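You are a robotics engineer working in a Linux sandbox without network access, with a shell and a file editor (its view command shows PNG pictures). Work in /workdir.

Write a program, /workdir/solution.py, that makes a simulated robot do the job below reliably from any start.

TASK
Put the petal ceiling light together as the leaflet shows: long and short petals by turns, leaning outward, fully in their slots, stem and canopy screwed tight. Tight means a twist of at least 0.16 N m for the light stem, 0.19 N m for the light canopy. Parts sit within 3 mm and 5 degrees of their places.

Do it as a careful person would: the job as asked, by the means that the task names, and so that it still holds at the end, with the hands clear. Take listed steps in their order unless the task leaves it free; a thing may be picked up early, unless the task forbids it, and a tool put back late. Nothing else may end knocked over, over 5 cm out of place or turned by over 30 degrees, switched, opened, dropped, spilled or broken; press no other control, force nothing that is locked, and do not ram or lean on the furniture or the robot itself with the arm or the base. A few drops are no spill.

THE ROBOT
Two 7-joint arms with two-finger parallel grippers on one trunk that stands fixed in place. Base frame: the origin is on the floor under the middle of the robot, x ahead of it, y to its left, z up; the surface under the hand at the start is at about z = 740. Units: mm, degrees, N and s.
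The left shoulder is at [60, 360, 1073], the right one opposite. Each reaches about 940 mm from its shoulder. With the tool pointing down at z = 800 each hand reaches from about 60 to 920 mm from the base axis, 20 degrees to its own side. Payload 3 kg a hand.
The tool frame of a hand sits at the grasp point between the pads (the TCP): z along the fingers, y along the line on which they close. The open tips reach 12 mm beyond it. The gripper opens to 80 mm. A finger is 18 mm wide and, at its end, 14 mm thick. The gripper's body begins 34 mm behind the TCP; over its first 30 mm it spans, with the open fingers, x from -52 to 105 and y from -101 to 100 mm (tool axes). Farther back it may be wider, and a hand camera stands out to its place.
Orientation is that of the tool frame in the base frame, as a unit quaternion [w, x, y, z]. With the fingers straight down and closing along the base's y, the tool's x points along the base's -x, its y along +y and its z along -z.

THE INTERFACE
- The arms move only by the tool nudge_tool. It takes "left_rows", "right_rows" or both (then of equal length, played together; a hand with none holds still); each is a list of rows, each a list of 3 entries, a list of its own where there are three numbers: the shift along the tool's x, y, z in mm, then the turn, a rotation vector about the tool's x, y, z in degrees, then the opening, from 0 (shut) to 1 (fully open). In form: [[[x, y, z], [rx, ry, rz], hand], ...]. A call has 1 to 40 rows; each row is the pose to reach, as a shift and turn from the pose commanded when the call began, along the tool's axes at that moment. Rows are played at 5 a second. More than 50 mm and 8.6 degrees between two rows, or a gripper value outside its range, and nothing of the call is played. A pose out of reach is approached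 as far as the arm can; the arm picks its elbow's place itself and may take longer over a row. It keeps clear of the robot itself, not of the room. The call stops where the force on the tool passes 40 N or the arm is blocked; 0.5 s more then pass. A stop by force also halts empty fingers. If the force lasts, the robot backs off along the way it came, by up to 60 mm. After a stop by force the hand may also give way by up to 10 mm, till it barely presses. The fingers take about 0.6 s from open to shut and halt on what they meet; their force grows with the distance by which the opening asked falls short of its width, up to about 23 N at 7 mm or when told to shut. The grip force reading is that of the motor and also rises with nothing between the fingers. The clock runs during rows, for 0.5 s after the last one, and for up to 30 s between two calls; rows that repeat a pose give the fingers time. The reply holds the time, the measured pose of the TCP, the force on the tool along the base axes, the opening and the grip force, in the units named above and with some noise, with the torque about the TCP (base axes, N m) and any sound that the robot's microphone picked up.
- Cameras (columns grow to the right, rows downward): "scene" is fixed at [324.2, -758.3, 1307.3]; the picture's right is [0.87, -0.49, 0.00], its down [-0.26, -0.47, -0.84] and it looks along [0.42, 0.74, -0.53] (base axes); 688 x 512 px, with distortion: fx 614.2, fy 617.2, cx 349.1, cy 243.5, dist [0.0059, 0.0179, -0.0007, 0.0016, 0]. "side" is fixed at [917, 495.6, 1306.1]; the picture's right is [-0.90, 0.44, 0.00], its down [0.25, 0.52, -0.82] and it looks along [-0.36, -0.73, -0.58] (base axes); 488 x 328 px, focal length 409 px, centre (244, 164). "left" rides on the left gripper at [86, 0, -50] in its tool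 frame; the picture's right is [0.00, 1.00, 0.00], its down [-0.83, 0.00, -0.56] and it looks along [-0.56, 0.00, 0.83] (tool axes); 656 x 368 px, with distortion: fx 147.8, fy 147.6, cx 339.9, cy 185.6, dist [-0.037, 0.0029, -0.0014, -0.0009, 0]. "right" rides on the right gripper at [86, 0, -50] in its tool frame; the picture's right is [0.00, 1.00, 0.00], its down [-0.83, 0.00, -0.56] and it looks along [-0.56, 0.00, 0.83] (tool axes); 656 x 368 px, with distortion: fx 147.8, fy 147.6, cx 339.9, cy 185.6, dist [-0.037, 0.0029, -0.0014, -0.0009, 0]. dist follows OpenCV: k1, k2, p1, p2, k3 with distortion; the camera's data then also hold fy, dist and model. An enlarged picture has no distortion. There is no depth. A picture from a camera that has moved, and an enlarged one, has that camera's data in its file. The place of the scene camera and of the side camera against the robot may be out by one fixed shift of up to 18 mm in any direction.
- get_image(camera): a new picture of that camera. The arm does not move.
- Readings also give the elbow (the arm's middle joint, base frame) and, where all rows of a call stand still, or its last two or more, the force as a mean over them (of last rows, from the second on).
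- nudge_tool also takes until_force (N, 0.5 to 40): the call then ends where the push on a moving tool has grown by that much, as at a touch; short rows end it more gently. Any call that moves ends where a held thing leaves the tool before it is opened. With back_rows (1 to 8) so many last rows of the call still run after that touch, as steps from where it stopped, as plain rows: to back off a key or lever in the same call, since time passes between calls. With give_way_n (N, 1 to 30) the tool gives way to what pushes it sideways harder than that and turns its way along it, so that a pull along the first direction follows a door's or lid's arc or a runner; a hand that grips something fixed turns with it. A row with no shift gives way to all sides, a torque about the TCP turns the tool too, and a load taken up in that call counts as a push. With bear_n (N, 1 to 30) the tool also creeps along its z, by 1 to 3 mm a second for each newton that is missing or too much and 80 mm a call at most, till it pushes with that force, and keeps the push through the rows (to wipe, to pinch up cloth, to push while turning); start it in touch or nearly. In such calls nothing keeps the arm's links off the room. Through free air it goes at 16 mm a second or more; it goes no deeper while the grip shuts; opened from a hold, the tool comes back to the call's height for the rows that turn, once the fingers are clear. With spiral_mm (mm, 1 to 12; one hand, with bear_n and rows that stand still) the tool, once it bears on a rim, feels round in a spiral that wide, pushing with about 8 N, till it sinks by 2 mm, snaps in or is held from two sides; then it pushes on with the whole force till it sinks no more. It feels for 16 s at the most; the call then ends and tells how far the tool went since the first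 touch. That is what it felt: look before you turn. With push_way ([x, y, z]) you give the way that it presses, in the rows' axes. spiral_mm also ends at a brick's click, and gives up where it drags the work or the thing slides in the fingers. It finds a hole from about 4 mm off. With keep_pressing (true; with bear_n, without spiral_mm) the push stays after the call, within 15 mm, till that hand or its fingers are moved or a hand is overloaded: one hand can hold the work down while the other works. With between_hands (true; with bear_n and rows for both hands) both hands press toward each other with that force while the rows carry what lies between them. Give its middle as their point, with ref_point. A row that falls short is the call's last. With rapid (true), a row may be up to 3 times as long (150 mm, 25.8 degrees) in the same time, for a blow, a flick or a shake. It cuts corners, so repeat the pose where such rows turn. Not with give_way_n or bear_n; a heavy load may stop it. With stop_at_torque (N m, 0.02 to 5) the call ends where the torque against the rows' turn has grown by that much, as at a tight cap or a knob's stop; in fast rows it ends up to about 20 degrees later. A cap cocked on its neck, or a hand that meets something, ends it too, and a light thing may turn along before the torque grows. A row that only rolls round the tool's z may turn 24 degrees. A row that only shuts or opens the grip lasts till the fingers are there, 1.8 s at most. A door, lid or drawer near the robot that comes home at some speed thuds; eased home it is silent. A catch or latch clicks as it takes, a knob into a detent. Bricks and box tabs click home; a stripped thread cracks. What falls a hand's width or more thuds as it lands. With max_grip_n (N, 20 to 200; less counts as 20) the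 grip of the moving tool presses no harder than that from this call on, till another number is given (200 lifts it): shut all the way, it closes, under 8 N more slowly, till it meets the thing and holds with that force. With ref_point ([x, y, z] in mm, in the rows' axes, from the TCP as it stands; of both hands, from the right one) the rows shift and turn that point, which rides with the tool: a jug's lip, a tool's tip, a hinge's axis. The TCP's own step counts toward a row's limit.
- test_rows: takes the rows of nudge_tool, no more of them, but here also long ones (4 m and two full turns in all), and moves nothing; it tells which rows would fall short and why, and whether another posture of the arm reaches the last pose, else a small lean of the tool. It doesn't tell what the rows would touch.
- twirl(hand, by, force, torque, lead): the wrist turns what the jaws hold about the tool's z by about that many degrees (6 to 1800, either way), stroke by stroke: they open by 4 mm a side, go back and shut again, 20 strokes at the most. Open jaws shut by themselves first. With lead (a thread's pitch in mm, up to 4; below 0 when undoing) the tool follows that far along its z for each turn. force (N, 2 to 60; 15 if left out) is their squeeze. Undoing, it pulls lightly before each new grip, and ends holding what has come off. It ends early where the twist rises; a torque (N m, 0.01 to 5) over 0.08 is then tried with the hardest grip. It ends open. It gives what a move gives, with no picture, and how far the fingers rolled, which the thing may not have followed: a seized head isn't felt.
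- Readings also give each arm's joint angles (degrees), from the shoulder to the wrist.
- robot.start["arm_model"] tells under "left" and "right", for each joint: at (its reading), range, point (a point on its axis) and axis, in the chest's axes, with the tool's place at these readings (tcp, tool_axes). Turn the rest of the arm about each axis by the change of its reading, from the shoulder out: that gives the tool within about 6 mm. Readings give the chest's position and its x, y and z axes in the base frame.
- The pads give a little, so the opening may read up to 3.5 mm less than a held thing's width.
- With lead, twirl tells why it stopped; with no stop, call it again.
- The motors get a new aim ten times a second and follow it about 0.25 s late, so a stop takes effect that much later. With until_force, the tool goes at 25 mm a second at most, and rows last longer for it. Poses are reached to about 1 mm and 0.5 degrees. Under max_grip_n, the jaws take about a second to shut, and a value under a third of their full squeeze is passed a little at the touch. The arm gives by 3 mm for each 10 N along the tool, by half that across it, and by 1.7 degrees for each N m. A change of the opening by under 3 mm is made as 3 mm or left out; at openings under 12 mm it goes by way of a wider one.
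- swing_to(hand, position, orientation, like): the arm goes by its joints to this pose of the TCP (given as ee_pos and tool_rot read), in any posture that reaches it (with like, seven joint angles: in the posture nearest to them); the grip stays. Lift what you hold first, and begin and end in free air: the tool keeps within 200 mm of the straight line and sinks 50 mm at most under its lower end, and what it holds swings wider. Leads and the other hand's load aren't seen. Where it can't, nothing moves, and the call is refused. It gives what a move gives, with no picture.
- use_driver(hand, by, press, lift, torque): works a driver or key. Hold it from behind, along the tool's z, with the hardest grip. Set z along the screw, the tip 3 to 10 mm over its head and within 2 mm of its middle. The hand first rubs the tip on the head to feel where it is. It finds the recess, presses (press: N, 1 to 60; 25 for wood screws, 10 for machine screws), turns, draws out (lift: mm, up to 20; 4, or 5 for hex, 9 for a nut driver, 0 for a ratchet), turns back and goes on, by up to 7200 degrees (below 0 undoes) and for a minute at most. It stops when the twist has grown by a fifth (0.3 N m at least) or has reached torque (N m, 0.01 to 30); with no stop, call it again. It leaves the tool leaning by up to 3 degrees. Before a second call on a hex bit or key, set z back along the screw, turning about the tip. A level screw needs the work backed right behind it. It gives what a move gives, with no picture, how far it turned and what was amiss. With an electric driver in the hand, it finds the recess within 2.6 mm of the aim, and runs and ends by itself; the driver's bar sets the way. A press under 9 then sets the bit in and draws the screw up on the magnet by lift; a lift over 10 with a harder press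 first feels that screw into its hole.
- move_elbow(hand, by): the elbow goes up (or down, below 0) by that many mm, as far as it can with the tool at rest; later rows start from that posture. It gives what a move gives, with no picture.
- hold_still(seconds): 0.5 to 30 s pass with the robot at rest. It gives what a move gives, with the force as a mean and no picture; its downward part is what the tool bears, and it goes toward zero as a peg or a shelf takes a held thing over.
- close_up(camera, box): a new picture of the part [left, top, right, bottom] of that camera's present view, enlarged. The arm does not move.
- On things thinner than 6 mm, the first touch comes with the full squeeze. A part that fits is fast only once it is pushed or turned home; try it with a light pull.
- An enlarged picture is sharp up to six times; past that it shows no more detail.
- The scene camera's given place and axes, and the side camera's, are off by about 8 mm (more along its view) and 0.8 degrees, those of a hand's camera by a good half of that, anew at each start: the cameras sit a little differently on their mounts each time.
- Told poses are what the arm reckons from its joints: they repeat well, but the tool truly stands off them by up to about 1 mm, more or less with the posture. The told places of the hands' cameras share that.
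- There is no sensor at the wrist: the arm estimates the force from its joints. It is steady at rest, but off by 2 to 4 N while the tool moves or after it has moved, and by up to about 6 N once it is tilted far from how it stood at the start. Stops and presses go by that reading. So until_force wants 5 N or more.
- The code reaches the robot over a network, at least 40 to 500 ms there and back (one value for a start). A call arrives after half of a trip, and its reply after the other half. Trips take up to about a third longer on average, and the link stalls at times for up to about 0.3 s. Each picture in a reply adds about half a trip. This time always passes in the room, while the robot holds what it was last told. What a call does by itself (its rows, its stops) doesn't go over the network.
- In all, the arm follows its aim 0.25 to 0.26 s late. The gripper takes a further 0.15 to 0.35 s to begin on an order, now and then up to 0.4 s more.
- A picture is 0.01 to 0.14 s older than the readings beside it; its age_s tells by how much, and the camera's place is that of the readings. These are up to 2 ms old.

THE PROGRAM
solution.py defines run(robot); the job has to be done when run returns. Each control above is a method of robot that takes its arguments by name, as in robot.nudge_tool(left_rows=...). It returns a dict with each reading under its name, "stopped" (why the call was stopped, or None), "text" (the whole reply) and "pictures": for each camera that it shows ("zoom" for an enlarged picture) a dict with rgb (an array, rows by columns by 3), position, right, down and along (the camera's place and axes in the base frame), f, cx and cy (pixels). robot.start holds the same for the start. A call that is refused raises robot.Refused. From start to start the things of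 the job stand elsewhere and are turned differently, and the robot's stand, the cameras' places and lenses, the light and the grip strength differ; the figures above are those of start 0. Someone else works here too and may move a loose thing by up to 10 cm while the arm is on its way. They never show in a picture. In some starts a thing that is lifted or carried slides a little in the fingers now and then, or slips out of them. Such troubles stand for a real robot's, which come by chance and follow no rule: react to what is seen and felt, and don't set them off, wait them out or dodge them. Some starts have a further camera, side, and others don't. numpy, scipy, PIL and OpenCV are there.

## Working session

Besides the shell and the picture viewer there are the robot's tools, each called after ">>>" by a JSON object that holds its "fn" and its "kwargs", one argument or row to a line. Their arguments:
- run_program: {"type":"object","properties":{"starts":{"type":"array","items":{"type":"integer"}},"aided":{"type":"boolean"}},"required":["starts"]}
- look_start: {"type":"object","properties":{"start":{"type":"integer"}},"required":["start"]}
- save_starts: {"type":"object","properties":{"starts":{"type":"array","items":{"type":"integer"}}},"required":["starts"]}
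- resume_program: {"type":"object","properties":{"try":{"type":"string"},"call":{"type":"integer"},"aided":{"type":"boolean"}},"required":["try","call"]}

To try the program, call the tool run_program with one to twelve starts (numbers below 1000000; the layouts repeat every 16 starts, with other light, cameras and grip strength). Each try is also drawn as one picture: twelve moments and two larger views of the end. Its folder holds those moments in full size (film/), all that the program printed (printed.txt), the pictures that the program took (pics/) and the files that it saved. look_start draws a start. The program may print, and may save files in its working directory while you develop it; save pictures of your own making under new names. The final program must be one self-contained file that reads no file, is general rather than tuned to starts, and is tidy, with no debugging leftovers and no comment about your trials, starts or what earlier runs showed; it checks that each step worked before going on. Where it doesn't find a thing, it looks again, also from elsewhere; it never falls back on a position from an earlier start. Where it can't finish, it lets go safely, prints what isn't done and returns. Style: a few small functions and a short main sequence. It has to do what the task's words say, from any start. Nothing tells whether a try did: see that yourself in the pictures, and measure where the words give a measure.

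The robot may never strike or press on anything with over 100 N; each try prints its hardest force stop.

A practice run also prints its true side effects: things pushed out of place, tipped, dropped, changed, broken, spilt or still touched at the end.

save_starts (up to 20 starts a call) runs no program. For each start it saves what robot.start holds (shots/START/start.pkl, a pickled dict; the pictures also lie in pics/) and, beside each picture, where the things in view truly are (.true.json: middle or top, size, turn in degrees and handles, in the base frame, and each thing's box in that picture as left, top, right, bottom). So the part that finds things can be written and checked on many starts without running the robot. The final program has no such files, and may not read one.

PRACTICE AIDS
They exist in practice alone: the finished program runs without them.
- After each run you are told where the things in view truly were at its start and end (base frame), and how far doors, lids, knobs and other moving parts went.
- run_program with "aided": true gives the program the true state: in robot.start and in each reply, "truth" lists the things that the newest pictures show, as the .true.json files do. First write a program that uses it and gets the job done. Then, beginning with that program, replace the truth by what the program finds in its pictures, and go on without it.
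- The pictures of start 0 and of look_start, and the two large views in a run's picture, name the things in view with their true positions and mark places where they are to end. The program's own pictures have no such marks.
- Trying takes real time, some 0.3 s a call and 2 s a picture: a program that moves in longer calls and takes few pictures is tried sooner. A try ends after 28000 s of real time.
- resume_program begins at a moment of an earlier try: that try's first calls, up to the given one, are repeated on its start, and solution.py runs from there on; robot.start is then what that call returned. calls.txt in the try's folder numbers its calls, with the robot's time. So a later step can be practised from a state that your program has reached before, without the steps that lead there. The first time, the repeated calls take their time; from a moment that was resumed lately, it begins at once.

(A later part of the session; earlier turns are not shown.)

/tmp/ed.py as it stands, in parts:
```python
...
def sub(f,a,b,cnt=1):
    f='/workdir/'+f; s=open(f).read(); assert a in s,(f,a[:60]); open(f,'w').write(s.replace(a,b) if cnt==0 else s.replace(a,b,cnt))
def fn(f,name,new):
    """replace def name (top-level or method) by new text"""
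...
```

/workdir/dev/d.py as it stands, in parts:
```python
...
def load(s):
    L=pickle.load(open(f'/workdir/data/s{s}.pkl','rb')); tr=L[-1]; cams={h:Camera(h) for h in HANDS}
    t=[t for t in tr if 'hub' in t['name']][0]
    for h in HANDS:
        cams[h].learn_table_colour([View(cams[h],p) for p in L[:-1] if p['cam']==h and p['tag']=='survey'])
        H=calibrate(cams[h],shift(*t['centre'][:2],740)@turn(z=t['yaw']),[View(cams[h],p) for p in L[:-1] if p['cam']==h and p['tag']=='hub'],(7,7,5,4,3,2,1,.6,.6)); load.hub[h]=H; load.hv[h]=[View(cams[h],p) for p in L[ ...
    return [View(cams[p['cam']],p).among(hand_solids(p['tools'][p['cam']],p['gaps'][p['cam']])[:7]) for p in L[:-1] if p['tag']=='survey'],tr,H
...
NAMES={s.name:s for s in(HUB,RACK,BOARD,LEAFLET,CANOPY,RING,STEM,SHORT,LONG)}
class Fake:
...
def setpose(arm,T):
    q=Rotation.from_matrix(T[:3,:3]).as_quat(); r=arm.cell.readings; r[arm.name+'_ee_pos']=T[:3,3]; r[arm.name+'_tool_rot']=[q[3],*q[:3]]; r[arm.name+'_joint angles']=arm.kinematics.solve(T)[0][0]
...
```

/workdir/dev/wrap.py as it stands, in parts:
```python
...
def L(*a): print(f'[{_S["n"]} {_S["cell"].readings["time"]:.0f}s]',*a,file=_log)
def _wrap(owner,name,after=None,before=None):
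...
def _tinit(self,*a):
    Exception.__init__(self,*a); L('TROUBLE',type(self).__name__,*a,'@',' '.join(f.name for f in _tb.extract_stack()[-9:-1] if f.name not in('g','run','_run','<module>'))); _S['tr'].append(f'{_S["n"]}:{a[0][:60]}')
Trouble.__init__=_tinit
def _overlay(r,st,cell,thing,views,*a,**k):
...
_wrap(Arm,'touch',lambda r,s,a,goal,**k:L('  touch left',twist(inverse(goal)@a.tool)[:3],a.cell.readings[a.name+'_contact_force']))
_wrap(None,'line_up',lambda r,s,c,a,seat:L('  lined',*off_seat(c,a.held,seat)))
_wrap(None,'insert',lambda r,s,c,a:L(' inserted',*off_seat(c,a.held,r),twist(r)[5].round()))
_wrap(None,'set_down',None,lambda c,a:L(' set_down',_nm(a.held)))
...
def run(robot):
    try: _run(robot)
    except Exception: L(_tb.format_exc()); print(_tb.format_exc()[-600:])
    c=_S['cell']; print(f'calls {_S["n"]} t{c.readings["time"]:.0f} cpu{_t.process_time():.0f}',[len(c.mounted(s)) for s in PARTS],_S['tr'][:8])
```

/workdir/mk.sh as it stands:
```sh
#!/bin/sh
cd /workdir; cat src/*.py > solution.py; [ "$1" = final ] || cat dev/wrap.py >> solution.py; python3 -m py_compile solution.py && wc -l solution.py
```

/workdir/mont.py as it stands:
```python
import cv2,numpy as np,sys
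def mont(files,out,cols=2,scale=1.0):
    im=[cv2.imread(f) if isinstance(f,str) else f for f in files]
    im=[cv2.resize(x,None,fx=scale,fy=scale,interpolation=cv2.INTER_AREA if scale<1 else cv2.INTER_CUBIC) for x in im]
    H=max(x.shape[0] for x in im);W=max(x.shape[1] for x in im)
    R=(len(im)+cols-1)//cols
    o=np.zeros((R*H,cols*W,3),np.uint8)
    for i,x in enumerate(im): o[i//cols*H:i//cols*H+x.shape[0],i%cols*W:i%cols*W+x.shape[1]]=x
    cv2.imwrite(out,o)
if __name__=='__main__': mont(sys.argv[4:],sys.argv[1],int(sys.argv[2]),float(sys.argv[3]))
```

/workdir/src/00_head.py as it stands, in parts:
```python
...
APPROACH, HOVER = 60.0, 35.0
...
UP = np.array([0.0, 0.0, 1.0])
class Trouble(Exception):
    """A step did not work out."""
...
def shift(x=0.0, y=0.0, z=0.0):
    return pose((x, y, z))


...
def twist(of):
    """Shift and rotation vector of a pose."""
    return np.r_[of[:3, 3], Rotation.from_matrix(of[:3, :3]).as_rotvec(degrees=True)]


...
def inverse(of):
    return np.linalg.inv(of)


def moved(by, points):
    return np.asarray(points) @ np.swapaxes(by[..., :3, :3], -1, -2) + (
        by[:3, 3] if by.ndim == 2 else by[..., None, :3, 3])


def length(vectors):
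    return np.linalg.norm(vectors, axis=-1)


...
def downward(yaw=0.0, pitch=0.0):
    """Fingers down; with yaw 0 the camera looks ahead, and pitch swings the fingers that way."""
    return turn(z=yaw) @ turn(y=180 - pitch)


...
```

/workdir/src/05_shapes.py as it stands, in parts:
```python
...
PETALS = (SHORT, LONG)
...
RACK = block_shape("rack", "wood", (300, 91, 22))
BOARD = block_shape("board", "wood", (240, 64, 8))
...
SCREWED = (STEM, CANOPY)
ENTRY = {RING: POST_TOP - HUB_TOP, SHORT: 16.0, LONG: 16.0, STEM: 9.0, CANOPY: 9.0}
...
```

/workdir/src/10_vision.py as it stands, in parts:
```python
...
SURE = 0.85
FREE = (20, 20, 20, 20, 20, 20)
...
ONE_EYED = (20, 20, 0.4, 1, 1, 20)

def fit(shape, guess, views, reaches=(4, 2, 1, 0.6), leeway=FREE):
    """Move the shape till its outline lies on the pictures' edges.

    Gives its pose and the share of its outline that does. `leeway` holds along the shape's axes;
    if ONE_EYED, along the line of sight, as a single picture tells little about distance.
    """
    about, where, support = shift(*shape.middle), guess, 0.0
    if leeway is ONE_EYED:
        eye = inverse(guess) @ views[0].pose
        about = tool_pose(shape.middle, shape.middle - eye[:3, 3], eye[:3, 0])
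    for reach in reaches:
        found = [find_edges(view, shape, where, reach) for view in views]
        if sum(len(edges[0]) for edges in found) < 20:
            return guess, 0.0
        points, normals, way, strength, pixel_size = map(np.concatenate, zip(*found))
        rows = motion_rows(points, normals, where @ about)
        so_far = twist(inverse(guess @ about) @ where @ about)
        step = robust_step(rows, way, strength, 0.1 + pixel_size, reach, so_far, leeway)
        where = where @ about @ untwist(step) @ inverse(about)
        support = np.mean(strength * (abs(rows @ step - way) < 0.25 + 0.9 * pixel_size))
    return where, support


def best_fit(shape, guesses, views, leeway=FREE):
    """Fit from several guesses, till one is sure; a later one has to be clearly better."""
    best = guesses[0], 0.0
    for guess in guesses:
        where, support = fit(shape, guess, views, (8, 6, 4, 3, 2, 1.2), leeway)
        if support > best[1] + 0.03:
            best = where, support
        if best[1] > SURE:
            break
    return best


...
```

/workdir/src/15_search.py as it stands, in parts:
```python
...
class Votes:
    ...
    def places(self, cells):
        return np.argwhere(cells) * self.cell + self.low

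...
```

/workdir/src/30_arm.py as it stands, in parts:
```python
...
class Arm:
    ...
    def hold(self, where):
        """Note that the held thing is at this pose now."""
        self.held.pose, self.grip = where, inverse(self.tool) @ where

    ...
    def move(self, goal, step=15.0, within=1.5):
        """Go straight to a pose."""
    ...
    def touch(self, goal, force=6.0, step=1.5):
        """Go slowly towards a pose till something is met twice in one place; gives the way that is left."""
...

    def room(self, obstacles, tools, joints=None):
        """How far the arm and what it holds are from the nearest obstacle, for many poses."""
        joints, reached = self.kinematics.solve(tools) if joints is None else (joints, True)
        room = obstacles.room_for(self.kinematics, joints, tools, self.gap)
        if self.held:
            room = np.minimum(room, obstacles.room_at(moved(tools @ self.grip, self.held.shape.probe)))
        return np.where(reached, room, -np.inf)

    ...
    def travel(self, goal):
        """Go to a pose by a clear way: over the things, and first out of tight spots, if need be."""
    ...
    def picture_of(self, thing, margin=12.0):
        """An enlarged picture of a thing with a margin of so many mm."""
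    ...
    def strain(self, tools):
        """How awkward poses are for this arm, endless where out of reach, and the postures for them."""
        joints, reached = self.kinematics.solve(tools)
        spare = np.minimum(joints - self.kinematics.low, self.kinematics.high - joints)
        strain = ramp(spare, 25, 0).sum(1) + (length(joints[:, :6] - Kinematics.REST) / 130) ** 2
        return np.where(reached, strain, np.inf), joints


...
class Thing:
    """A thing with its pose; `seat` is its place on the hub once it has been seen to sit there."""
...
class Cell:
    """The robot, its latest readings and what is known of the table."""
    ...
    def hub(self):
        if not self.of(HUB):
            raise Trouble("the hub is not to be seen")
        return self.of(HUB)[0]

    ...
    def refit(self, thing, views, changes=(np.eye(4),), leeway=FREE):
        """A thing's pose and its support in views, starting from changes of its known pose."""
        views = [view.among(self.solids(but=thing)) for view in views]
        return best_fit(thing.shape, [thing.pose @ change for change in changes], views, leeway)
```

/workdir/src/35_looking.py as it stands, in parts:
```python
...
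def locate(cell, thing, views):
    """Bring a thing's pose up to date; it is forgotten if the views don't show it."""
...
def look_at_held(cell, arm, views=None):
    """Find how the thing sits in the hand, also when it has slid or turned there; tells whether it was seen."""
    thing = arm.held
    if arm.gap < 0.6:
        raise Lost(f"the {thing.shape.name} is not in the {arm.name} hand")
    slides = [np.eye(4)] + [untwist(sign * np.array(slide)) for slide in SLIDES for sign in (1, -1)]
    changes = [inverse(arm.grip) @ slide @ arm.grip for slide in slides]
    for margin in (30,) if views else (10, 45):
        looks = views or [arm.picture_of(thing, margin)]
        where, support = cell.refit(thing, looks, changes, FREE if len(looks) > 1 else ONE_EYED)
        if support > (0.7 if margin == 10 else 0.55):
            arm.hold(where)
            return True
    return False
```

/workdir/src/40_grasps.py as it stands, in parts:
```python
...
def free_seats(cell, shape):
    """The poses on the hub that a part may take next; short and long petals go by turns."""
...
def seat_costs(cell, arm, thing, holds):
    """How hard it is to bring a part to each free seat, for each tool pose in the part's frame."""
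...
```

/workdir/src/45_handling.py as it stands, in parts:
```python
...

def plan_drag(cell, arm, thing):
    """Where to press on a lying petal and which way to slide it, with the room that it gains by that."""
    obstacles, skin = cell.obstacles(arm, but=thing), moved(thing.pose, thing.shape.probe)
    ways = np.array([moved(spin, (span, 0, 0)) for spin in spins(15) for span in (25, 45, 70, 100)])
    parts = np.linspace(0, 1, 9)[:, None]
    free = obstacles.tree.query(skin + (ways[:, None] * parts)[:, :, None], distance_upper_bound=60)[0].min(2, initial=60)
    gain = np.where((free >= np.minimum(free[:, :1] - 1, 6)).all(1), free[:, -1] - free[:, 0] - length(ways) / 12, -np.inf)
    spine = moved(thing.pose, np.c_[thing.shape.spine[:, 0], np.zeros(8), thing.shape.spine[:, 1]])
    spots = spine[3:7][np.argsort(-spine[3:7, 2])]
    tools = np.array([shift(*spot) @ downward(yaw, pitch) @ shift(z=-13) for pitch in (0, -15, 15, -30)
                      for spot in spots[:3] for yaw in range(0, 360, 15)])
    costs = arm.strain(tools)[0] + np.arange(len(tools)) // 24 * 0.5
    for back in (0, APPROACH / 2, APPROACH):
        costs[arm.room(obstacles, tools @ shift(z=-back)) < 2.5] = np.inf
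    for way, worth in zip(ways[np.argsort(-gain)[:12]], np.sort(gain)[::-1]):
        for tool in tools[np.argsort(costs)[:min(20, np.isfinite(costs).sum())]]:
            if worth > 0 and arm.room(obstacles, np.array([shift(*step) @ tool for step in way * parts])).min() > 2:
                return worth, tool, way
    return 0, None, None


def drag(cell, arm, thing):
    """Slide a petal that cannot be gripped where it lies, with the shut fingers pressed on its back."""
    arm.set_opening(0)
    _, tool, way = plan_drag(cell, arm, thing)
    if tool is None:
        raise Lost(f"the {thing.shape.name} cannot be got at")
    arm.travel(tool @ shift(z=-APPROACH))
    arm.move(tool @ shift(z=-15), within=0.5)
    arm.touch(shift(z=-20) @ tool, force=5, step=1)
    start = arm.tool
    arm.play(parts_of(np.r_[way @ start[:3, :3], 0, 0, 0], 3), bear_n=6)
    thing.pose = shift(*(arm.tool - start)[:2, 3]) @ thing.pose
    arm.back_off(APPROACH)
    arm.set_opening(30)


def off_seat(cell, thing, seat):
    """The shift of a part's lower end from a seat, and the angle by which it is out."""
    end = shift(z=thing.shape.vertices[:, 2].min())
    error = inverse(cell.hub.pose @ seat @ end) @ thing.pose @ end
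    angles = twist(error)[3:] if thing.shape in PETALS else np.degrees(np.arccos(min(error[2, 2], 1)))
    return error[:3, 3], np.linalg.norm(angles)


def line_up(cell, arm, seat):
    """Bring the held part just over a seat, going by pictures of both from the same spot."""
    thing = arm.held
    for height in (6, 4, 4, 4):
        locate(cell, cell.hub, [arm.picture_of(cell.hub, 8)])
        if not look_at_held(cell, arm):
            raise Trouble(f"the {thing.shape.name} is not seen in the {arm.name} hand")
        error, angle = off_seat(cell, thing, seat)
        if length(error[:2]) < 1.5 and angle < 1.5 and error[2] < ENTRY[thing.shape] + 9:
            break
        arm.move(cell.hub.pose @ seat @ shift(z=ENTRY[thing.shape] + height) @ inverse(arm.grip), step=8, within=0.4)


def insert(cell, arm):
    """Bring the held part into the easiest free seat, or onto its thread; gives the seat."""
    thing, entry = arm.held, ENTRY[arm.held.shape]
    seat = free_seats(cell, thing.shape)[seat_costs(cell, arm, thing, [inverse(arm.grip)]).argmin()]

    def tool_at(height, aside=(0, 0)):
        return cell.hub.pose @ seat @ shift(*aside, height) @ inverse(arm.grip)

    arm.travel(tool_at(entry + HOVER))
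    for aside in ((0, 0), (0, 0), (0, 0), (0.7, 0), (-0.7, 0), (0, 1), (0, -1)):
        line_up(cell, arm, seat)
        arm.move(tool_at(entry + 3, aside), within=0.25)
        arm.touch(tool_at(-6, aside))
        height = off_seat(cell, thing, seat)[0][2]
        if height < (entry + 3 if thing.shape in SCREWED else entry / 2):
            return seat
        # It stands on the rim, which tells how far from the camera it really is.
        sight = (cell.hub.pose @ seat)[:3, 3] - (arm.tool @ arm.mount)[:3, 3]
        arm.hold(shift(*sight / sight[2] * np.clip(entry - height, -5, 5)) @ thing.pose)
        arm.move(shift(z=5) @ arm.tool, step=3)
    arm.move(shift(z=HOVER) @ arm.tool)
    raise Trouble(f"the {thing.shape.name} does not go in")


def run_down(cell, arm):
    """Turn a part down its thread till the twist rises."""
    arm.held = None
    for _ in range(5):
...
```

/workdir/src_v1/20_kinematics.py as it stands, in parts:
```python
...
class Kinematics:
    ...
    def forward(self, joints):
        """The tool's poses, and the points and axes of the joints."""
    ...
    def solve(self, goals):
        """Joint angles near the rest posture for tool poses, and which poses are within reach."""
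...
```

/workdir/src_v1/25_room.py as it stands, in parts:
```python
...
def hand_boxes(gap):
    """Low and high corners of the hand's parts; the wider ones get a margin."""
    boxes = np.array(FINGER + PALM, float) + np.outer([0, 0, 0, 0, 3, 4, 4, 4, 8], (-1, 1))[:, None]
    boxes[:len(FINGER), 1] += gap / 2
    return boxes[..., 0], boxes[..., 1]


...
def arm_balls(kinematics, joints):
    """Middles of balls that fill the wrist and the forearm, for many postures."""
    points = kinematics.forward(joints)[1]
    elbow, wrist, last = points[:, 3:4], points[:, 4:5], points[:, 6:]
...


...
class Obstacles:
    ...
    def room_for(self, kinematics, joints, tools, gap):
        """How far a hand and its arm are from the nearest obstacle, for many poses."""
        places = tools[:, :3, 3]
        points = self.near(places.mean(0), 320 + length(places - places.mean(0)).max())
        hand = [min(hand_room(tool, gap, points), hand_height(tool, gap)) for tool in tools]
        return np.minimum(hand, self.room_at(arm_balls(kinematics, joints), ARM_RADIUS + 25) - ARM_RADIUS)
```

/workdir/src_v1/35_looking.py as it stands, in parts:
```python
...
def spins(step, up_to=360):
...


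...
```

```bash
cd /workdir; cat > lg.sh <<'E'
#!/bin/sh
# lg.sh run from to [pattern to drop]
awk -F'[][ ]' -v a=$2 -v b=$3 '{n=$2+0; if(n>=a && n<=b) print}' runs/$1*/log.txt | grep -v "${4:-locate hub}" | sed -E 's/ [0-9]+s\]/]/; s/ petal//g; s/([0-9]\.[0-9])[0-9]{3,}/\1/g; s/  +/ /g; s/\[ /[/g; s/truth/T/' | cut -c1-${5:-135}
E
chmod +x lg.sh; ./lg.sh 017 113 500 | head -120
```

```text
[118] locate short[594 40 797] [-0. -0.4 0.6 0.6 -0.2 0.6] s0.75 T[-0.5 -0. 0.4]
[118] grasp Fw2/22@79 tilt6 c0.1 0.1
[121] locate short[594 40 797] [0.4 0. 0.3 -0.2 0. -0.7] s0.74 T[-0.5 -0.4 0.1]
[124] touch left [1. 0.2 0.1] [0.7, -0.6, 1.8]
[125] closed left 2.4 [0.8, -0.3, 1.9]
[128] held left 0 True [-0.3 0.2 0.1 -0.2 0.3 -0.4] s0.92 gap2.4 T[-0.7 -0.6 -0.7]
[131] held left 0 True [-1.1 2.9 -4.5 0.9 0.3 0.9] s0.80 gap2.4 T[1.7 1. 3.1]
[136] held left 0 True [0.5 -0.1 -0.2 0.1 0.2 -0.2] s0.89 gap2.4 T[2.9 -0.1 3.9]
[136] lined [1.4 0.3 22.6] 0.6
[141] touch left [1.2 0.6 -17.4] [0.8, -0.2, 0.9]
[144] held left 0 True [-1. -0.1 0. -0.4 -0.4 -0.8] s0.86 gap2.4 T[-0.7 -0.4 0.2]
[147] held left 0 True [0.4 0.8 0.4 0.6 -0.5 -0.2] s0.83 gap2.4 T[0.5 -0.6 -0.8]
[147] lined [0.4 0.7 22.1] 0.6
[152] touch left [0.5 0.7 -22.3] [2.4, 0.9, 1.1]
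[155] held left 0 True [-1.6 2.6 -4.6 0.7 0.8 0.9] s0.85 gap2.4 T[2.5 0.6 4.5]
[159] held left 0 True [0.5 0.1 -0. 0.3 -0.7 0.2] s0.80 gap2.4 T[3.4 -0. 4.6]
[159] lined [1.2 0.7 21.4] 0.9
[164] touch left [1. 1.1 -17. ] [0.4, 2.1, 0.7]
[167] held left 0 True [-0.9 -0.3 -0. -1.3 0.4 -1.1] s0.91 gap2.4 T[-0.1 -0.1 0. ]
[172] held left 0 True [0. -0.2 -0.2 -0.1 -0.1 -0.1] s0.86 gap2.4 T[0.4 -0.4 -0.5]
[172] lined [-0.1 -0.5 21.8] 0.2
[175] touch left [-0.1 -0.2 -6. ] [0.5, 1.2, 0.7]
[175] inserted [0.5 0.3 0.3] 0.4 108.0
[181] locate short[587 -57 801] [0.8 -0.4 -0.4 -0.3 1.7 -0.2] s0.73 T[-0.1 -0.4 -0.3]
[182] seat 1.5 [0.1 -0.2 0.5] 2.0
[182] done [('ri', 1), ('sh', 1), ('lo', 0), ('st', 0), ('ca', 0)] cpu51
[182] INSTALL short
[182] chose mount short[656 35 796] left
[186] locate short[656 35 797] [0. -0.6 0.4 0.4 0.1 0.2] s0.71 T[-0.2 -0.1 -0.8]
[186] grasp Fw2/22@79 tilt6 c0.1 0.2
[189] locate short[656 35 797] [-0. 0. 0.1 -0. 0.1 -0.1] s0.73 T[-0.1 -0. -0.9]
[193] touch left [-1. 0.4 0.8] [1.1, 0.6, 0.2]
[194] closed left 2.4 [1.3, 1.0, 0.1]
[197] held left 0 True [-0.5 -0.2 -0.2 -0.1 -0. -0.4] s0.94 gap2.4 T[-0.8 -0.7 -0.2]
[200] held left 0 True [0.2 0.5 0.4 0. 0.1 0.7] s0.85 gap2.4 T[0.4 0.5 0.8]
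[205] held left 0 True [0.2 0.3 -0. 0.4 -0.3 -0.9] s0.85 gap2.4 T[-0.1 0.1 -0.3]
[205] lined [0.1 0.9 22.6] 0.9
[210] touch left [-0.3 -0. -6.5] [-0.9, 0.4, 1.9]
[210] inserted [0.1 -0.1 0.6] 0.2 180.0
[216] locate short[527 -105 801] [1.3 -0.3 -1.2 0.2 1.7 -0.3] s0.75 T[-0.7 -0.6 -0. ]
[217] seat 1.5 [0. 0.1 0.1] 1.8
[217] done [('ri', 1), ('sh', 2), ('lo', 0), ('st', 0), ('ca', 0)] cpu68
[217] INSTALL short
[217] chose mount short[690 -102 746] left
[221] locate short[691 -102 746] [0.7 -0.2 0.1 0.1 -0.6 -0.2] s0.98 T[-0.7 -1. -0.2]
[221] grasp w39/51@46 tilt15 c5.3 6.3
[224] locate short[691 -102 746] [0.1 0. 0.1 -0. 0. -0. ] s0.95 T[-0.7 -0.9 -0.2]
[228] touch left [0. 0.2 0.7] [0.3, 0.8, 1.0]
[229] closed left 38.3 [1.2, 1.5, 1.7]
[232] held left 0 True [0.4 1.2 0.6 5.1 -0.9 0.9] s0.76 gap38.3 T[0.1 -0.7 0. ]
[232] meet Fw2/22@79 tilt72 c0.0 [508.8 124.5 905.8] giver [0.1 -0.9 -0.3] taker [-0.6 0.8 -0.3]
[234] held left 0 True [0.3 0.5 0.4 -1.2 -0.6 -0.9] s0.74 gap38.3 T[-0.6 0.4 -0.6]
[240] held left 2 True [-0.6 -0.7 -0.8 0. 1.1 -0.7] s0.76 gap38.3 T[-0.3 0. 0.5]
[242] held left 3 True [0.1 0.1 0.3 -0.4 0.1 -0.1] s0.76 gap38.3 T[-0.3 0.1 0.3]
[244] held left 3 True [-0. 0.5 -0.5 -0.2 0.1 0.1] s0.71 gap38.3 T[0.3 -0.1 0.2]
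[248] touch left [0.2 0.1 -0.4] [3.2, -0.4, -3.0]
[250] closed right 2.6 [3.4, -0.2, -3.1]
[255] held right 0 True [-0. 0.2 0.2 0.3 0.6 -0. ] s0.95 gap2.6 T[-0.1 -0.8 0.1]
[259] held right 0 True [-2.1 3.2 -3.6 0.4 0.2 1. ] s0.77 gap2.4 T[-1.3 -4.2 4.5]
[264] held right 0 True [-1.4 1.8 -2.9 3.1 -0.9 -2.2] s0.82 gap2.4 T[-1.8 -5.2 7.4]
[269] held right 0 True [0.7 0.4 0.2 -1. 0.9 2. ] s0.78 gap2.4 T[-2.5 -4.5 7.5]
[274] held right 0 True [-0.6 2.8 -4.4 0.5 0.5 1. ] s0.81 gap2.4 T[-4.7 -7.2 12.1]
[277] lined [0. 0.5 19.6] 0.4
[282] touch left [0.5 0. -10.9] [1.4, -0.4, 2.2]
[282] inserted [0. 0.3 5. ] 0.1 -36.0
[288] TROUBLE Lost the short is not where it was @ install mount examine locate
[328] stock cpu19 hub:1 rack:2 board:1 leaflet:2 ring:1 stem:1 canopy:1 short:5 long:5 clutter 58895
[328] stem[836 -190 817] canopy[840 -257 766] short[479 73 747] short[779 25 797] long[706 -302 747] long[460 -276 756] long[775 -394 8
[328] INSTALL short
[328] chose mount short[638 -190 757] right
[335] locate short[638 -190 757] [0.1 -0.2 -0.2 -0.3 -0.3 -0.2] s0.93 T[1. -0.5 0.1]
[336] grasp w13/25@-9 tilt1 c4.9 6.9
[340] locate short[638 -190 757] [0. 0. -0. 0. -0. -0.] s0.90 T[1. -0.5 0.1]
[342] touch left [-0. -0.2 0.7] [-1.0, 1.5, 1.9]
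[343] closed right 12.1 [-1.2, 1.0, 1.5]
[347] held right 0 False [-0. -0. -0. 0. 0. -0.] s0.22 gap11.9 T[1. -1. -1.1]
[347] meet Fw2/22@79 tilt35 c0.2 [562.3 165.1 880.8] giver [-0.2 0.7 -0.7] taker [-0. -0.6 -0.8]
[350] held right 0 True [0.1 0.6 -0.2 -0.4 1.1 -1.5] s0.95 gap11.9 T[0. 1.6 0.3]
[355] held right 2 True [0.8 -1.9 1. 0.7 -0.8 2.2] s0.77 gap11.9 T[-0.5 -0.5 0.5]
[357] held right 3 True [-0.2 0.2 -1. -0.1 0.3 -0.2] s0.76 gap11.9 T[-0.7 1.2 1.2]
[359] held right 3 True [0. -0.2 -0.1 -0.1 0. -0.1] s0.82 gap11.9 T[-0.7 0.2 0.3]
[362] touch left [-0.1 0.3 -0.1] [1.1, 1.1, 2.4]
[364] closed left 2.6 [0.3, -0.2, 2.5]
[369] held left 0 True [0.4 1.5 2.6 0.1 -0.5 -0.5] s0.89 gap2.6 T[0.3 -1. -1.8]
[374] held left 0 True [-0.2 0.5 -0.8 0.2 0.3 1.1] s0.76 gap2.6 T[-1. 0.4 -0.3]
[377] held left 0 True [0.1 -0.4 -0. -0.4 -0.2 0. ] s0.75 gap2.6 T[-0.4 -0.4 -0.8]
[377] lined [0.3 -0.2 22. ] 0.2
[382] touch left [0.1 -0.1 -6.8] [-0.4, 1.0, 0.5]
[382] inserted [0.4 0.1 0.7] 0.1 -108.0
[388] locate short[555 -178 801] [1.5 -0.2 -1.7 0.4 2.1 0.3] s0.98 T[-0.5 -0.1 0.1]
[389] seat 1.5 [-0.3 0.1 -0. ] 2.1
[389] done [('ri', 1), ('sh', 3), ('lo', 0), ('st', 0), ('ca', 0)] cpu137
[389] INSTALL short
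[389] chose mount short[779 25 797] left
[393] locate short[780 24 796] [0.1 -0.7 -0.7 -0.3 0.4 -0.4] s0.83 T[-0.5 -0.5 -0.4]
[393] grasp Fw2/22@79 tilt16 c0.4 0.8
[397] locate short[780 25 796] [0.1 0. -0.3 0.2 -0.1 0.2] s0.79 T[-0.5 -0.5 -0.1]
[399] touch left [0.3 -0.5 0.1] [1.6, 0.4, 2.9]
[400] closed left 2.6 [1.4, 0.7, 2.7]
[404] held left 0 True [-0.4 -0.2 0.2 0.2 -0.1 0.5] s0.83 gap2.6 T[-0.3 -0.5 -0.2]
[407] held left 0 True [-1. -3.9 -4. -0.6 0.2 -1.4] s0.84 gap2.6 T[-0.3 3.8 4.2]
[412] held left 0 True [-0.1 -0.2 0.2 -0.2 -0.3 0.5] s0.84 gap2.6 T[-0.6 3.8 3.8]
[412] lined [0.2 -0.4 22.3] 0.6
[418] touch left [-3.9 -0. -17.2] [-0.1, 2.2, 2.9]
[421] held left 0 True [-1.5 -3.5 -4.4 0.1 0.4 0.5] s0.80 gap2.6 T[-0.6 4.7 4.4]
[421] lined [-0.5 -0.4 16.1] 0.7
[426] touch left [-4.2 -0.7 -17.2] [1.1, -0.7, 1.8]
[429] held left 0 True [-1.6 -3.3 -4.5 0.2 0.3 -0.1] s0.79 gap2.6 T[-0.6 4. 4.4]
[429] lined [-0.4 0.6 16.1] 0.5
[434] touch left [-4. -0.3 -17. ] [0.1, 1.3, 1.4]
[437] held left 0 True [-1.9 -3.7 -4. -0.3 -0. 0.1] s0.74 gap2.6 T[-1. 3.8 4. ]
[437] lined [0.7 0.4 16.3] 0.1
[442] touch left [-4.8 -0.6 -17.2] [1.2, -0.5, 3.9]
[445] held left 0 True [-1.6 -3.1 -4.7 0.1 0. -0. ] s0.79 gap2.6 T[-0.4 4.2 4.8]
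[445] lined [0.9 -0.3 15.5] 0.0
[450] touch left [-4.4 0.4 -17.1] [0.4, 0.7, 0.5]
[453] held left 0 True [-1.8 -3.8 -3.9 0.4 0.1 -0.3] s0.74 gap2.6 T[-0.6 4.2 4.2]
[453] lined [0.5 0.7 16. ] 0.6
[458] touch left [-4.4 0.1 -17.9] [1.3, 0.9, 0.3]
[461] held left 0 True [-1.9 -3.6 -4.1 0.2 -0.1 -0.3] s0.74 gap2.6 T[-0.8 5. 5. ]
```

```bash
cd /workdir; for d in runs/004_start*; do echo $d $(ls -l --time-style=+%T $d/pics | awk 'NR>1{print $6}' | sort | sed -n '1p;$p') $(ls $d/pics | wc -l); done; ls -l --time-style=+%T runs/017_start2/o | awk 'NR%25==2{print $6,$7}' | tr '\n' ' '; python3 mont.py v/a.png 4 0.9 runs/017_start2/o/0{128,131,404,407,255,259,274,347}_sh.jpg
```

```text
runs/004_start16 00:00:00 00:00:00 62
runs/004_start17 00:00:00 00:00:00 62
runs/004_start18 00:00:00 00:00:00 62
runs/004_start19 00:00:00 00:00:00 62
runs/004_start20 00:00:00 00:00:00 62
runs/004_start21 00:00:00 00:00:00 62
runs/004_start22 00:00:00 00:00:00 62
runs/004_start23 00:00:00 00:00:00 62
18:28:40 0081_ri.jpg 18:30:51 0167_sh.jpg 18:33:16 0264_sh.jpg 18:36:55 0406_hu.jpg 18:40:10 0557_sh.jpg 18:43:21 0700_sh.jpg 18:45:05 0778_sh.jpg 18:46:58 0871_sh.jpg 
```

View /workdir/v/a.png

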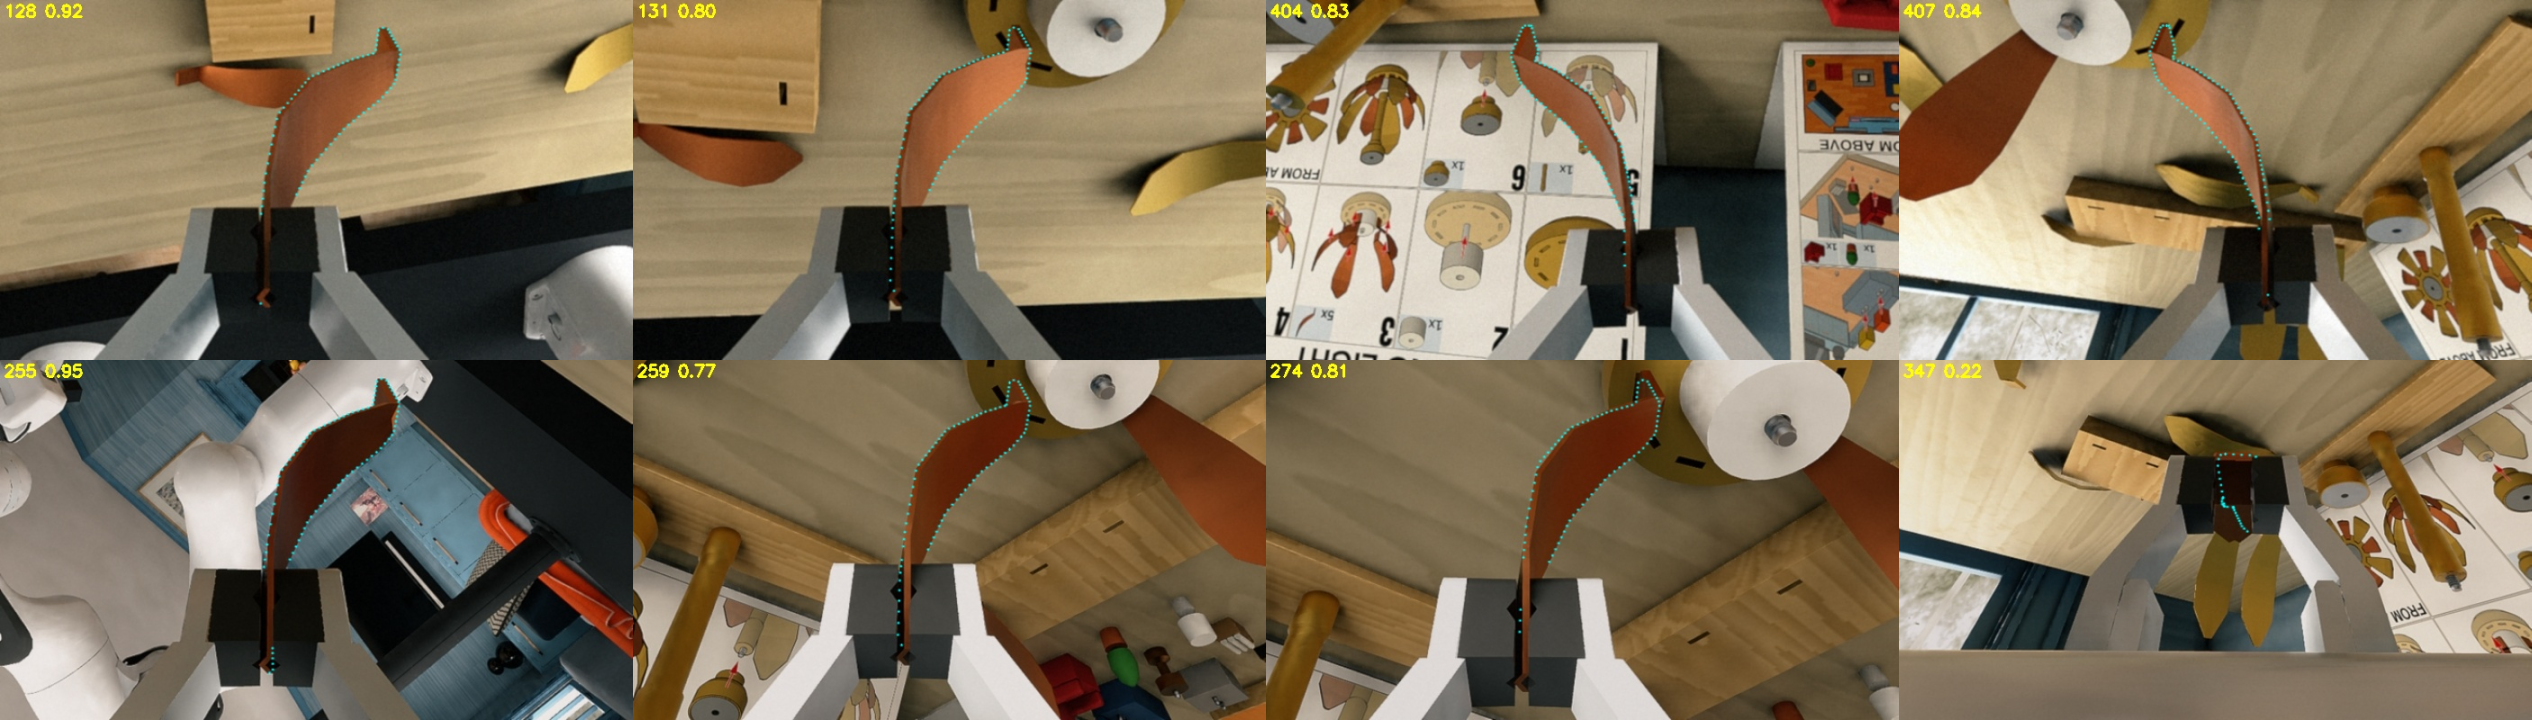

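```bash
cd /workdir; ls -l --time-style=+%T runs/004_start*/ runs/013_start*/ | grep -v "00:00:00\|total" | awk '{print $6,$7}' | tr '\n' ' ' | cut -c1-700; echo; ./lg.sh 017 476 1040 "locate hub\|held\|lined\|touch\|closed\|   " | head -48
```

```text
  15:49:27 film 15:49:23 log.pkl 15:49:23 pics 15:48:49 printed.txt 15:48:48 solution.py     15:49:16 film 15:49:12 log.pkl 15:49:12 pics 15:48:37 printed.txt 15:48:36 solution.py     15:49:28 film 15:49:24 log.pkl 15:49:24 pics 15:48:50 printed.txt 15:48:49 solution.py     15:49:28 film 15:49:24 log.pkl 15:49:24 pics 15:48:49 printed.txt 15:48:49 solution.py     15:49:14 film 15:49:10 log.pkl 15:49:10 pics 15:48:36 printed.txt 15:48:36 solution.py     15:49:12 film 15:49:08 log.pkl 15:49:08 pics 15:48:36 printed.txt 15:48:36 solution.py     15:49:24 film 15:49:20 log.pkl 15:49:20 pics 15:49:20 printed.txt 15:48:48 solution.py     15:49:14 film 15:49:10 log.pkl 15:49:10 pics 15:49:09 printed

[476] TROUBLE Trouble the short does not go in @ install mount bring insert
[476] set_down short[651 -96 858]
[485] INSTALL short
[485] chose mount short[420 240 756] left
[490] TROUBLE Lost the short is not where it was @ install mount examine locate
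[530] stock cpu14 hub:1 rack:2 board:1 leaflet:2 ring:1 stem:1 canopy:1 short:5 long:5 clutter 57086
[530] INSTALL short
[530] chose mount short[479 72 747] right
[537] grasp w13/25@-15 tilt1 c4.5 4.8
[548] meet Fw2/22@79 tilt65 c0.4 [547.1 84.2 923. ] giver [-0.5 0.8 -0.4] taker [-0.1 -0.9 -0.4]
[633] inserted [-0.6 -0.1 7.4] 0.2 36.0
[639] TROUBLE Lost the short is not where it was @ install mount examine locate
[680] stock cpu14 hub:1 rack:2 board:1 leaflet:2 ring:1 stem:1 canopy:1 short:5 long:5 clutter 57113
[680] INSTALL short
[680] chose mount short[427 216 748] right
[688] grasp w13/25@-14 tilt1 c5.7 6.9
[701] meet Fw2/22@79 tilt61 c0.4 [543.4 86.1 924. ] giver [-0.2 0.9 -0.4] taker [-0.2 -0.9 -0.5]
[858] TROUBLE Trouble the short does not go in @ install mount bring insert
[858] set_down short[651 -96 854]
[866] INSTALL short
[866] chose mount short[480 240 753] left
[871] TROUBLE Lost the short is not where it was @ install mount examine locate
[912] stock cpu14 hub:1 rack:2 board:1 leaflet:2 ring:1 stem:1 canopy:1 short:5 long:5 clutter 59630
[912] INSTALL short
[912] chose mount short[480 211 748] right
[920] grasp w13/25@-15 tilt9 c5.7 6.8
[931] meet Fw2/22@79 tilt61 c0.4 [544. 176. 929.6] giver [-0.6 0.7 -0.5] taker [0.1 -0.9 -0.5]
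[969] inserted [0.6 -0.4 0.3] 0.1 36.0
[976] done [('ri', 1), ('sh', 4), ('lo', 0), ('st', 0), ('ca', 0)] cpu310
[976] INSTALL short
[976] plan_drag right short[677 -79 757] 0 None False
[976] plan_drag left short[677 -79 757] 0 None False
[976] chose drag_clear short[677 -79 757] right
[986] plan_drag right short[678 -78 756] 0 None False
[986] TROUBLE Lost the short cannot be got at @ _run_code install drag_clear drag
[1027] stock cpu10 hub:1 rack:2 board:1 leaflet:2 ring:1 stem:1 canopy:1 short:5 long:5 clutter 57317
[1027] INSTALL short
[1027] plan_drag right short[679 -79 757] 0 None False
[1027] plan_drag left short[679 -79 757] 0 None False
[1027] chose drag_clear short[679 -79 757] right
[1036] plan_drag right short[679 -78 757] 0 None False
[1036] TROUBLE Lost the short cannot be got at @ _run_code install drag_clear drag
```

```bash
cd /workdir/dev; cat >> d.py <<'E'
def state(run,n):
    d=glob.glob(f'/workdir/runs/{run}*/st')[0]; f=Fake(0); f.start=pickle.load(open(d+'/start.pkl','rb')); c=Cell(f); S=pickle.load(open(f'{d}/{n}.pkl','rb'))
    for nm,P,seat in S['things']: t=Thing(NAMES[nm],P); t.seat=seat; c.things.append(t)
    c.clutter=S['clutter'].astype(float)
    for a in c.arms: setpose(a,shift(310,570*a.side,1090)@downward())
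    return c
def near(c,*p): return min(c.things,key=lambda t:length(moved(t.pose,t.shape.middle)[:len(p)]-p))
E
python3 - <<'E'
from ed import *
f='src/10_vision.py'
fn(f,'best_fit','''
def best_fit(shape, guesses, views, leeway=FREE, enough=SURE):
    """Fit from several guesses, till one has enough support; a later one has to be clearly better."""
    best = guesses[0], 0.0
    for guess in guesses:
        where, support = fit(shape, guess, views, (8, 6, 4, 3, 2, 1.2), leeway)
        if support > best[1] + 0.03:
            best = where, support
        if best[1] > enough:
            break
    return best
''')
sub('src/30_arm.py','leeway=FREE):','leeway=FREE, enough=SURE):'); sub('src/30_arm.py','views, leeway)','views, leeway, enough)')
f='src/35_looking.py'
sub(f,'''FREE if len(looks) > 1 else ONE_EYED)
        if support > (0.7 if margin == 10 else 0.55):''','''FREE if len(looks) > 1 else ONE_EYED, 0.62)
        if support > (0.62 if margin == 10 else 0.52):''')
f='src/45_handling.py'
fn(f,'insert','''
def insert(cell, arm):
    """Bring the held part into the easiest free seat, or onto its thread.

    A petal first touches down beside its slot: that tells how far its tab is from the camera.
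    """
    thing, entry = arm.held, ENTRY[arm.held.shape]
    seat = free_seats(cell, thing.shape)[seat_costs(cell, arm, thing, [inverse(arm.grip)]).argmin()]

    def tool_at(height, aside=(0, 0)):
        return cell.hub.pose @ seat @ shift(*aside, height) @ inverse(arm.grip)

    arm.travel(tool_at(entry + HOVER))
    for aside in [(-7, 0)] * (thing.shape in PETALS) + [(0, 0), (0, 0), (0.7, 0), (-0.7, 0), (0, 1), (0, -1)]:
        line_up(cell, arm, seat)
        arm.move(tool_at(entry + 4, aside), within=0.25)
        arm.touch(tool_at(-6, aside))
        height = off_seat(cell, thing, seat)[0][2]
        if length(aside) < 2 and height < (entry + 3 if thing.shape in SCREWED else 3):
            return
        if height > entry - 10:
            sight = (cell.hub.pose @ seat)[:3, 3] - (arm.tool @ arm.mount)[:3, 3]
            arm.hold(shift(*sight / sight[2] * (entry - height)) @ thing.pose)
        arm.move(shift(z=5 + max(0, entry - height)) @ arm.tool, step=4)
    arm.move(shift(z=HOVER) @ arm.tool)
    raise Trouble(f"the {thing.shape.name} does not go in")
''')
fn(f,'line_up','''
def line_up(cell, arm, seat):
    """Bring the held part just over a seat, going by pictures of both from the same spot."""
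    thing = arm.held
    for height in (8, 5, 5, 5):
        locate(cell, cell.hub, [arm.picture_of(cell.hub, 8)])
        if not look_at_held(cell, arm):
            raise Trouble(f"the {thing.shape.name} is not seen in the {arm.name} hand")
        error, angle = off_seat(cell, thing, seat)
        if length(error[:2]) < 9 and angle < 2 and error[2] < ENTRY[thing.shape] + 12:
            break
        arm.move(cell.hub.pose @ seat @ shift(z=ENTRY[thing.shape] + height) @ inverse(arm.grip), step=8)
''')
fn(f,'plan_drag','''
def plan_drag(cell, arm, thing):
    """Where to press on a lying petal and which way to slide it, with the room that it gains by that."""
    obstacles, skin = cell.obstacles(arm, but=thing), moved(thing.pose, thing.shape.probe)
    ways = np.array([moved(spin, (span, 0, 0)) for spin in spins(15) for span in (25, 45, 70, 100)])
    parts = np.linspace(0, 1, 9)[:, None]
    free = obstacles.tree.query(skin + (ways[:, None] * parts)[:, :, None], distance_upper_bound=60)[0].min(2, initial=60)
    gains = np.where((free >= np.minimum(free[:, :1] - 1, 6)).all(1), free[:, -1] - free[:, 0] - length(ways) / 12, 0)
    spine = moved(thing.pose, thing.shape.spine * (1, 0, 0) + thing.shape.spine[:, 1:2] * UP)
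    options = list(itertools.product((0, -15, 15, -30, -45, -58), (0, 2, 3, 4, 5, 6), range(0, 360, 15)))
    tools = np.array([shift(*spine[k] + 2 * UP) @ downward(yaw, pitch) @ shift(-9 * np.sign(pitch), 0, -12)
                      for pitch, k, yaw in options])
    costs = arm.strain(tools)[0] + [abs(pitch) / 20 + abs(k - 4.5) / 2 for pitch, k, _ in options]
    fingers = copy.copy(arm)
    fingers.gap = 0
    for back in (0, APPROACH / 2, APPROACH):
        left = np.isfinite(costs).nonzero()[0]
        costs[left[fingers.room(obstacles, tools[left] @ shift(z=-back)) < 2]] = np.inf
    for k in np.argsort(costs)[:min(40, np.isfinite(costs).sum())]:
        for n in np.argsort(-gains)[:min(12, (gains > 0).sum())]:
            if fingers.room(obstacles, np.array([shift(*step) @ tools[k] for step in ways[n] * parts])).min() > 1.5:
                return gains[n] / (1 + costs[k]), tools[k], ways[n]
    return 0, None, None
''')
sub(f,'''    fingers = copy.copy(arm)
    fingers.gap = 0
''','')
sub(f,'fingers.room(obstacles, tools[left] @ shift(z=-back))','arm.room(obstacles, tools[left] @ shift(z=-back), gap=0)')
sub(f,'fingers.room(obstacles, np.array([shift(*step) @ tools[k] for step in ways[n] * parts]))','arm.room(obstacles, np.array([shift(*step) @ tools[k] for step in ways[n] * parts]), gap=0)')
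sub(f,'''0, 0, 0], 3), bear_n=6)''','''0, 0, 0], 3), bear_n=6, push_way=(-start[2, :3]).tolist())''')
sub('src/30_arm.py','def room(self, obstacles, tools, joints=None):','def room(self, obstacles, tools, joints=None, gap=None):')
sub('src/30_arm.py','joints, tools, self.gap)','joints, tools, self.gap if gap is None else gap)')
sub('src/25_room.py','''        points = self.near(places.mean(0), 320 + length(places - places.mean(0)).max())''','''        points = self.near(places.mean(0), 320 + length(places - places.mean(0)).max(initial=0))''')
sub('dev/wrap.py',"""_wrap(None,'insert',lambda r,s,c,a:L(' inserted',*off_seat(c,a.held,r),twist(r)[5].round()))""","""_wrap(None,'insert',lambda r,s,c,a:L(' inserted',*off_seat(c,a.held,_S['seat']),twist(_S['seat'])[5].round()))""")
sub('dev/wrap.py',"""_wrap(None,'line_up',lambda r,s,c,a,seat:L('  lined',*off_seat(c,a.held,seat)))""","""_wrap(None,'line_up',lambda r,s,c,a,seat:(_S.update(seat=seat),L('  lined',*off_seat(c,a.held,seat))))""")
sub('dev/wrap.py',"""_S['tr'].append(f'{_S["n"]}:{a[0][:60]}')""","""_S['tr'].append(f'{_S["n"]}:{a[0][:60]}')
    if len(_S['tr'])>5: raise KeyError('too many')""")
sub('dev/wrap.py',"""except Exception: L(_tb.format_exc()); print(_tb.format_exc()[-600:])""","""except Exception: L(_tb.format_exc()); print(_tb.format_exc()[-(300 if len(_S['tr'])<6 else 12):])""")
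sub('dev/wrap.py',"""cpu{_t.process_time():.0f}',[len(c""","""cpu{_t.process_time():.0f} mem{__import__("resource").getrusage(0).ru_maxrss//1000}',[len(c""")
E
cat > t11.py <<'E'
from d import *
c=state('017',976); t=near(c,677,-79,757); print(twist(t.pose), moved(t.pose,t.shape.spine*(1,0,0)+t.shape.spine[:,1:2]*UP))
for a in c.arms:
    t0=time.time(); r=plan_drag(c,a,t); print(a.name,r[0],r[2],r[1] is not None and r[1][:3,2:].T,time.time()-t0)
E
python3 t11.py
```

```text
[644.57 -96.38 773.41 -18.34  74.63  23.98] [[ 627.42 -105.49  768.63]
 [ 645.04  -96.13  772.93]
 [ 649.58  -93.69  768.98]
 [ 661.88  -87.05  757.56]
 [ 677.82  -78.5   747.27]
 [ 696.55  -68.49  742.15]
 [ 712.6   -59.94  742.93]
 [ 726.31  -52.66  745.91]]
right 0 None False 6.031599521636963
left 0 None False 4.184656143188477/workdir/src/25_room.py:60: RuntimeWarning: Mean of empty slice.
  points = self.near(places.mean(0), 320 + length(places - places.mean(0)).max(initial=0))
numpy/_core/_methods.py:136: RuntimeWarning: invalid value encountered in divide
  ret = um.true_divide(
```

```bash
cd /workdir/dev; cat > t11.py <<'E'
from d import *
c=state('017',976); t=near(c,677,-79,757); a=c.arms[0]; ob=c.obstacles(a,but=t)
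T=np.array([shift(712,-60,745)@downward(y)@shift(z=-12) for y in range(0,360,45)]); print(a.room(ob,T,gap=0)); 
p=c.clutter[length(c.clutter[:,:2]-(690,-70))<70]; print(len(p),p.min(0) if len(p) else 0,p.max(0) if len(p) else 0)
for T1 in T[:3]:
  P=ob.near(T1[:3,3],300); lo,hi=hand_boxes(0); L=(P-T1[:3,3])@T1[:3,:3]; L[:,1]=abs(L[:,1]); D=np.maximum(lo[:,None]-L,L-hi[:,None]).max(2); i=np.unravel_index(D.argmin(),D.shape); print(i[0],P[i[1]],D.min())
print([(x.shape.name,moved(x.pose,x.shape.middle).round()) for x in c.things if x.shape in(RACK,BOARD)])
E
python3 t11.py
```

```text
[-26.51 -26.51 -26.51 -31.99 -26.51 -26.51   -inf -31.99]
0 0 0
8 [674.28 -87.97 851.85] -12.853993962575373
7 [674.56 -97.34 817.79] -16.932824402539808
5 [667.87 -74.66 832.44] -17.34276319866165
[('rack', array([656.,  38., 751.])), ('rack', array([ 712., -392.,  751.])), ('board', array([ 837., -191.,  743.]))]
```

```bash
cd /workdir/dev; cat >> t11.py <<'E'
j,_=a.kinematics.solve(T[:1]); B=arm_balls(a.kinematics,j)[0]; d,i=ob.tree.query(B); print(j,B,d,ob.points[i]); print(a.kinematics.forward(j)[1][0])
E
python3 t11.py | tail -24
```

```text
8 [674.28 -87.97 851.85] -12.853993962575373
7 [674.56 -97.34 817.79] -16.932824402539808
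5 [667.87 -74.66 832.44] -17.34276319866165
[('rack', array([656.,  38., 751.])), ('rack', array([ 712., -392.,  751.])), ('board', array([ 837., -191.,  743.]))]
[[20.87 55.11  4.75 81.66 -5.67 43.47 27.73]] [[ 711.99  -60.    857.  ]
 [ 634.11 -100.95  963.99]
 [ 576.05 -129.62 1008.44]
 [ 517.99 -158.3  1052.9 ]
 [ 459.94 -186.98 1097.35]
 [ 401.88 -215.66 1141.8 ]
 [ 343.82 -244.34 1186.25]] [ 45.49 119.82 174.91 205.93 257.93 320.76 389.33] [[ 678.11  -89.86  851.56]
 [ 674.28  -87.97  851.85]
 [ 537.8  -196.91  851.59]
 [ 537.8  -196.91  851.59]
 [ 537.1  -198.    851.48]
 [ 537.1  -198.    851.48]
 [ 537.1  -198.    851.48]]
[[  60.14 -359.98 1073.  ]
 [  60.14 -359.98 1073.  ]
 [ 302.27 -267.51 1253.71]
 [ 343.82 -244.34 1186.25]
 [ 634.11 -100.95  963.99]
 [ 634.11 -100.95  963.99]
 [ 711.99  -60.    857.  ]]
```

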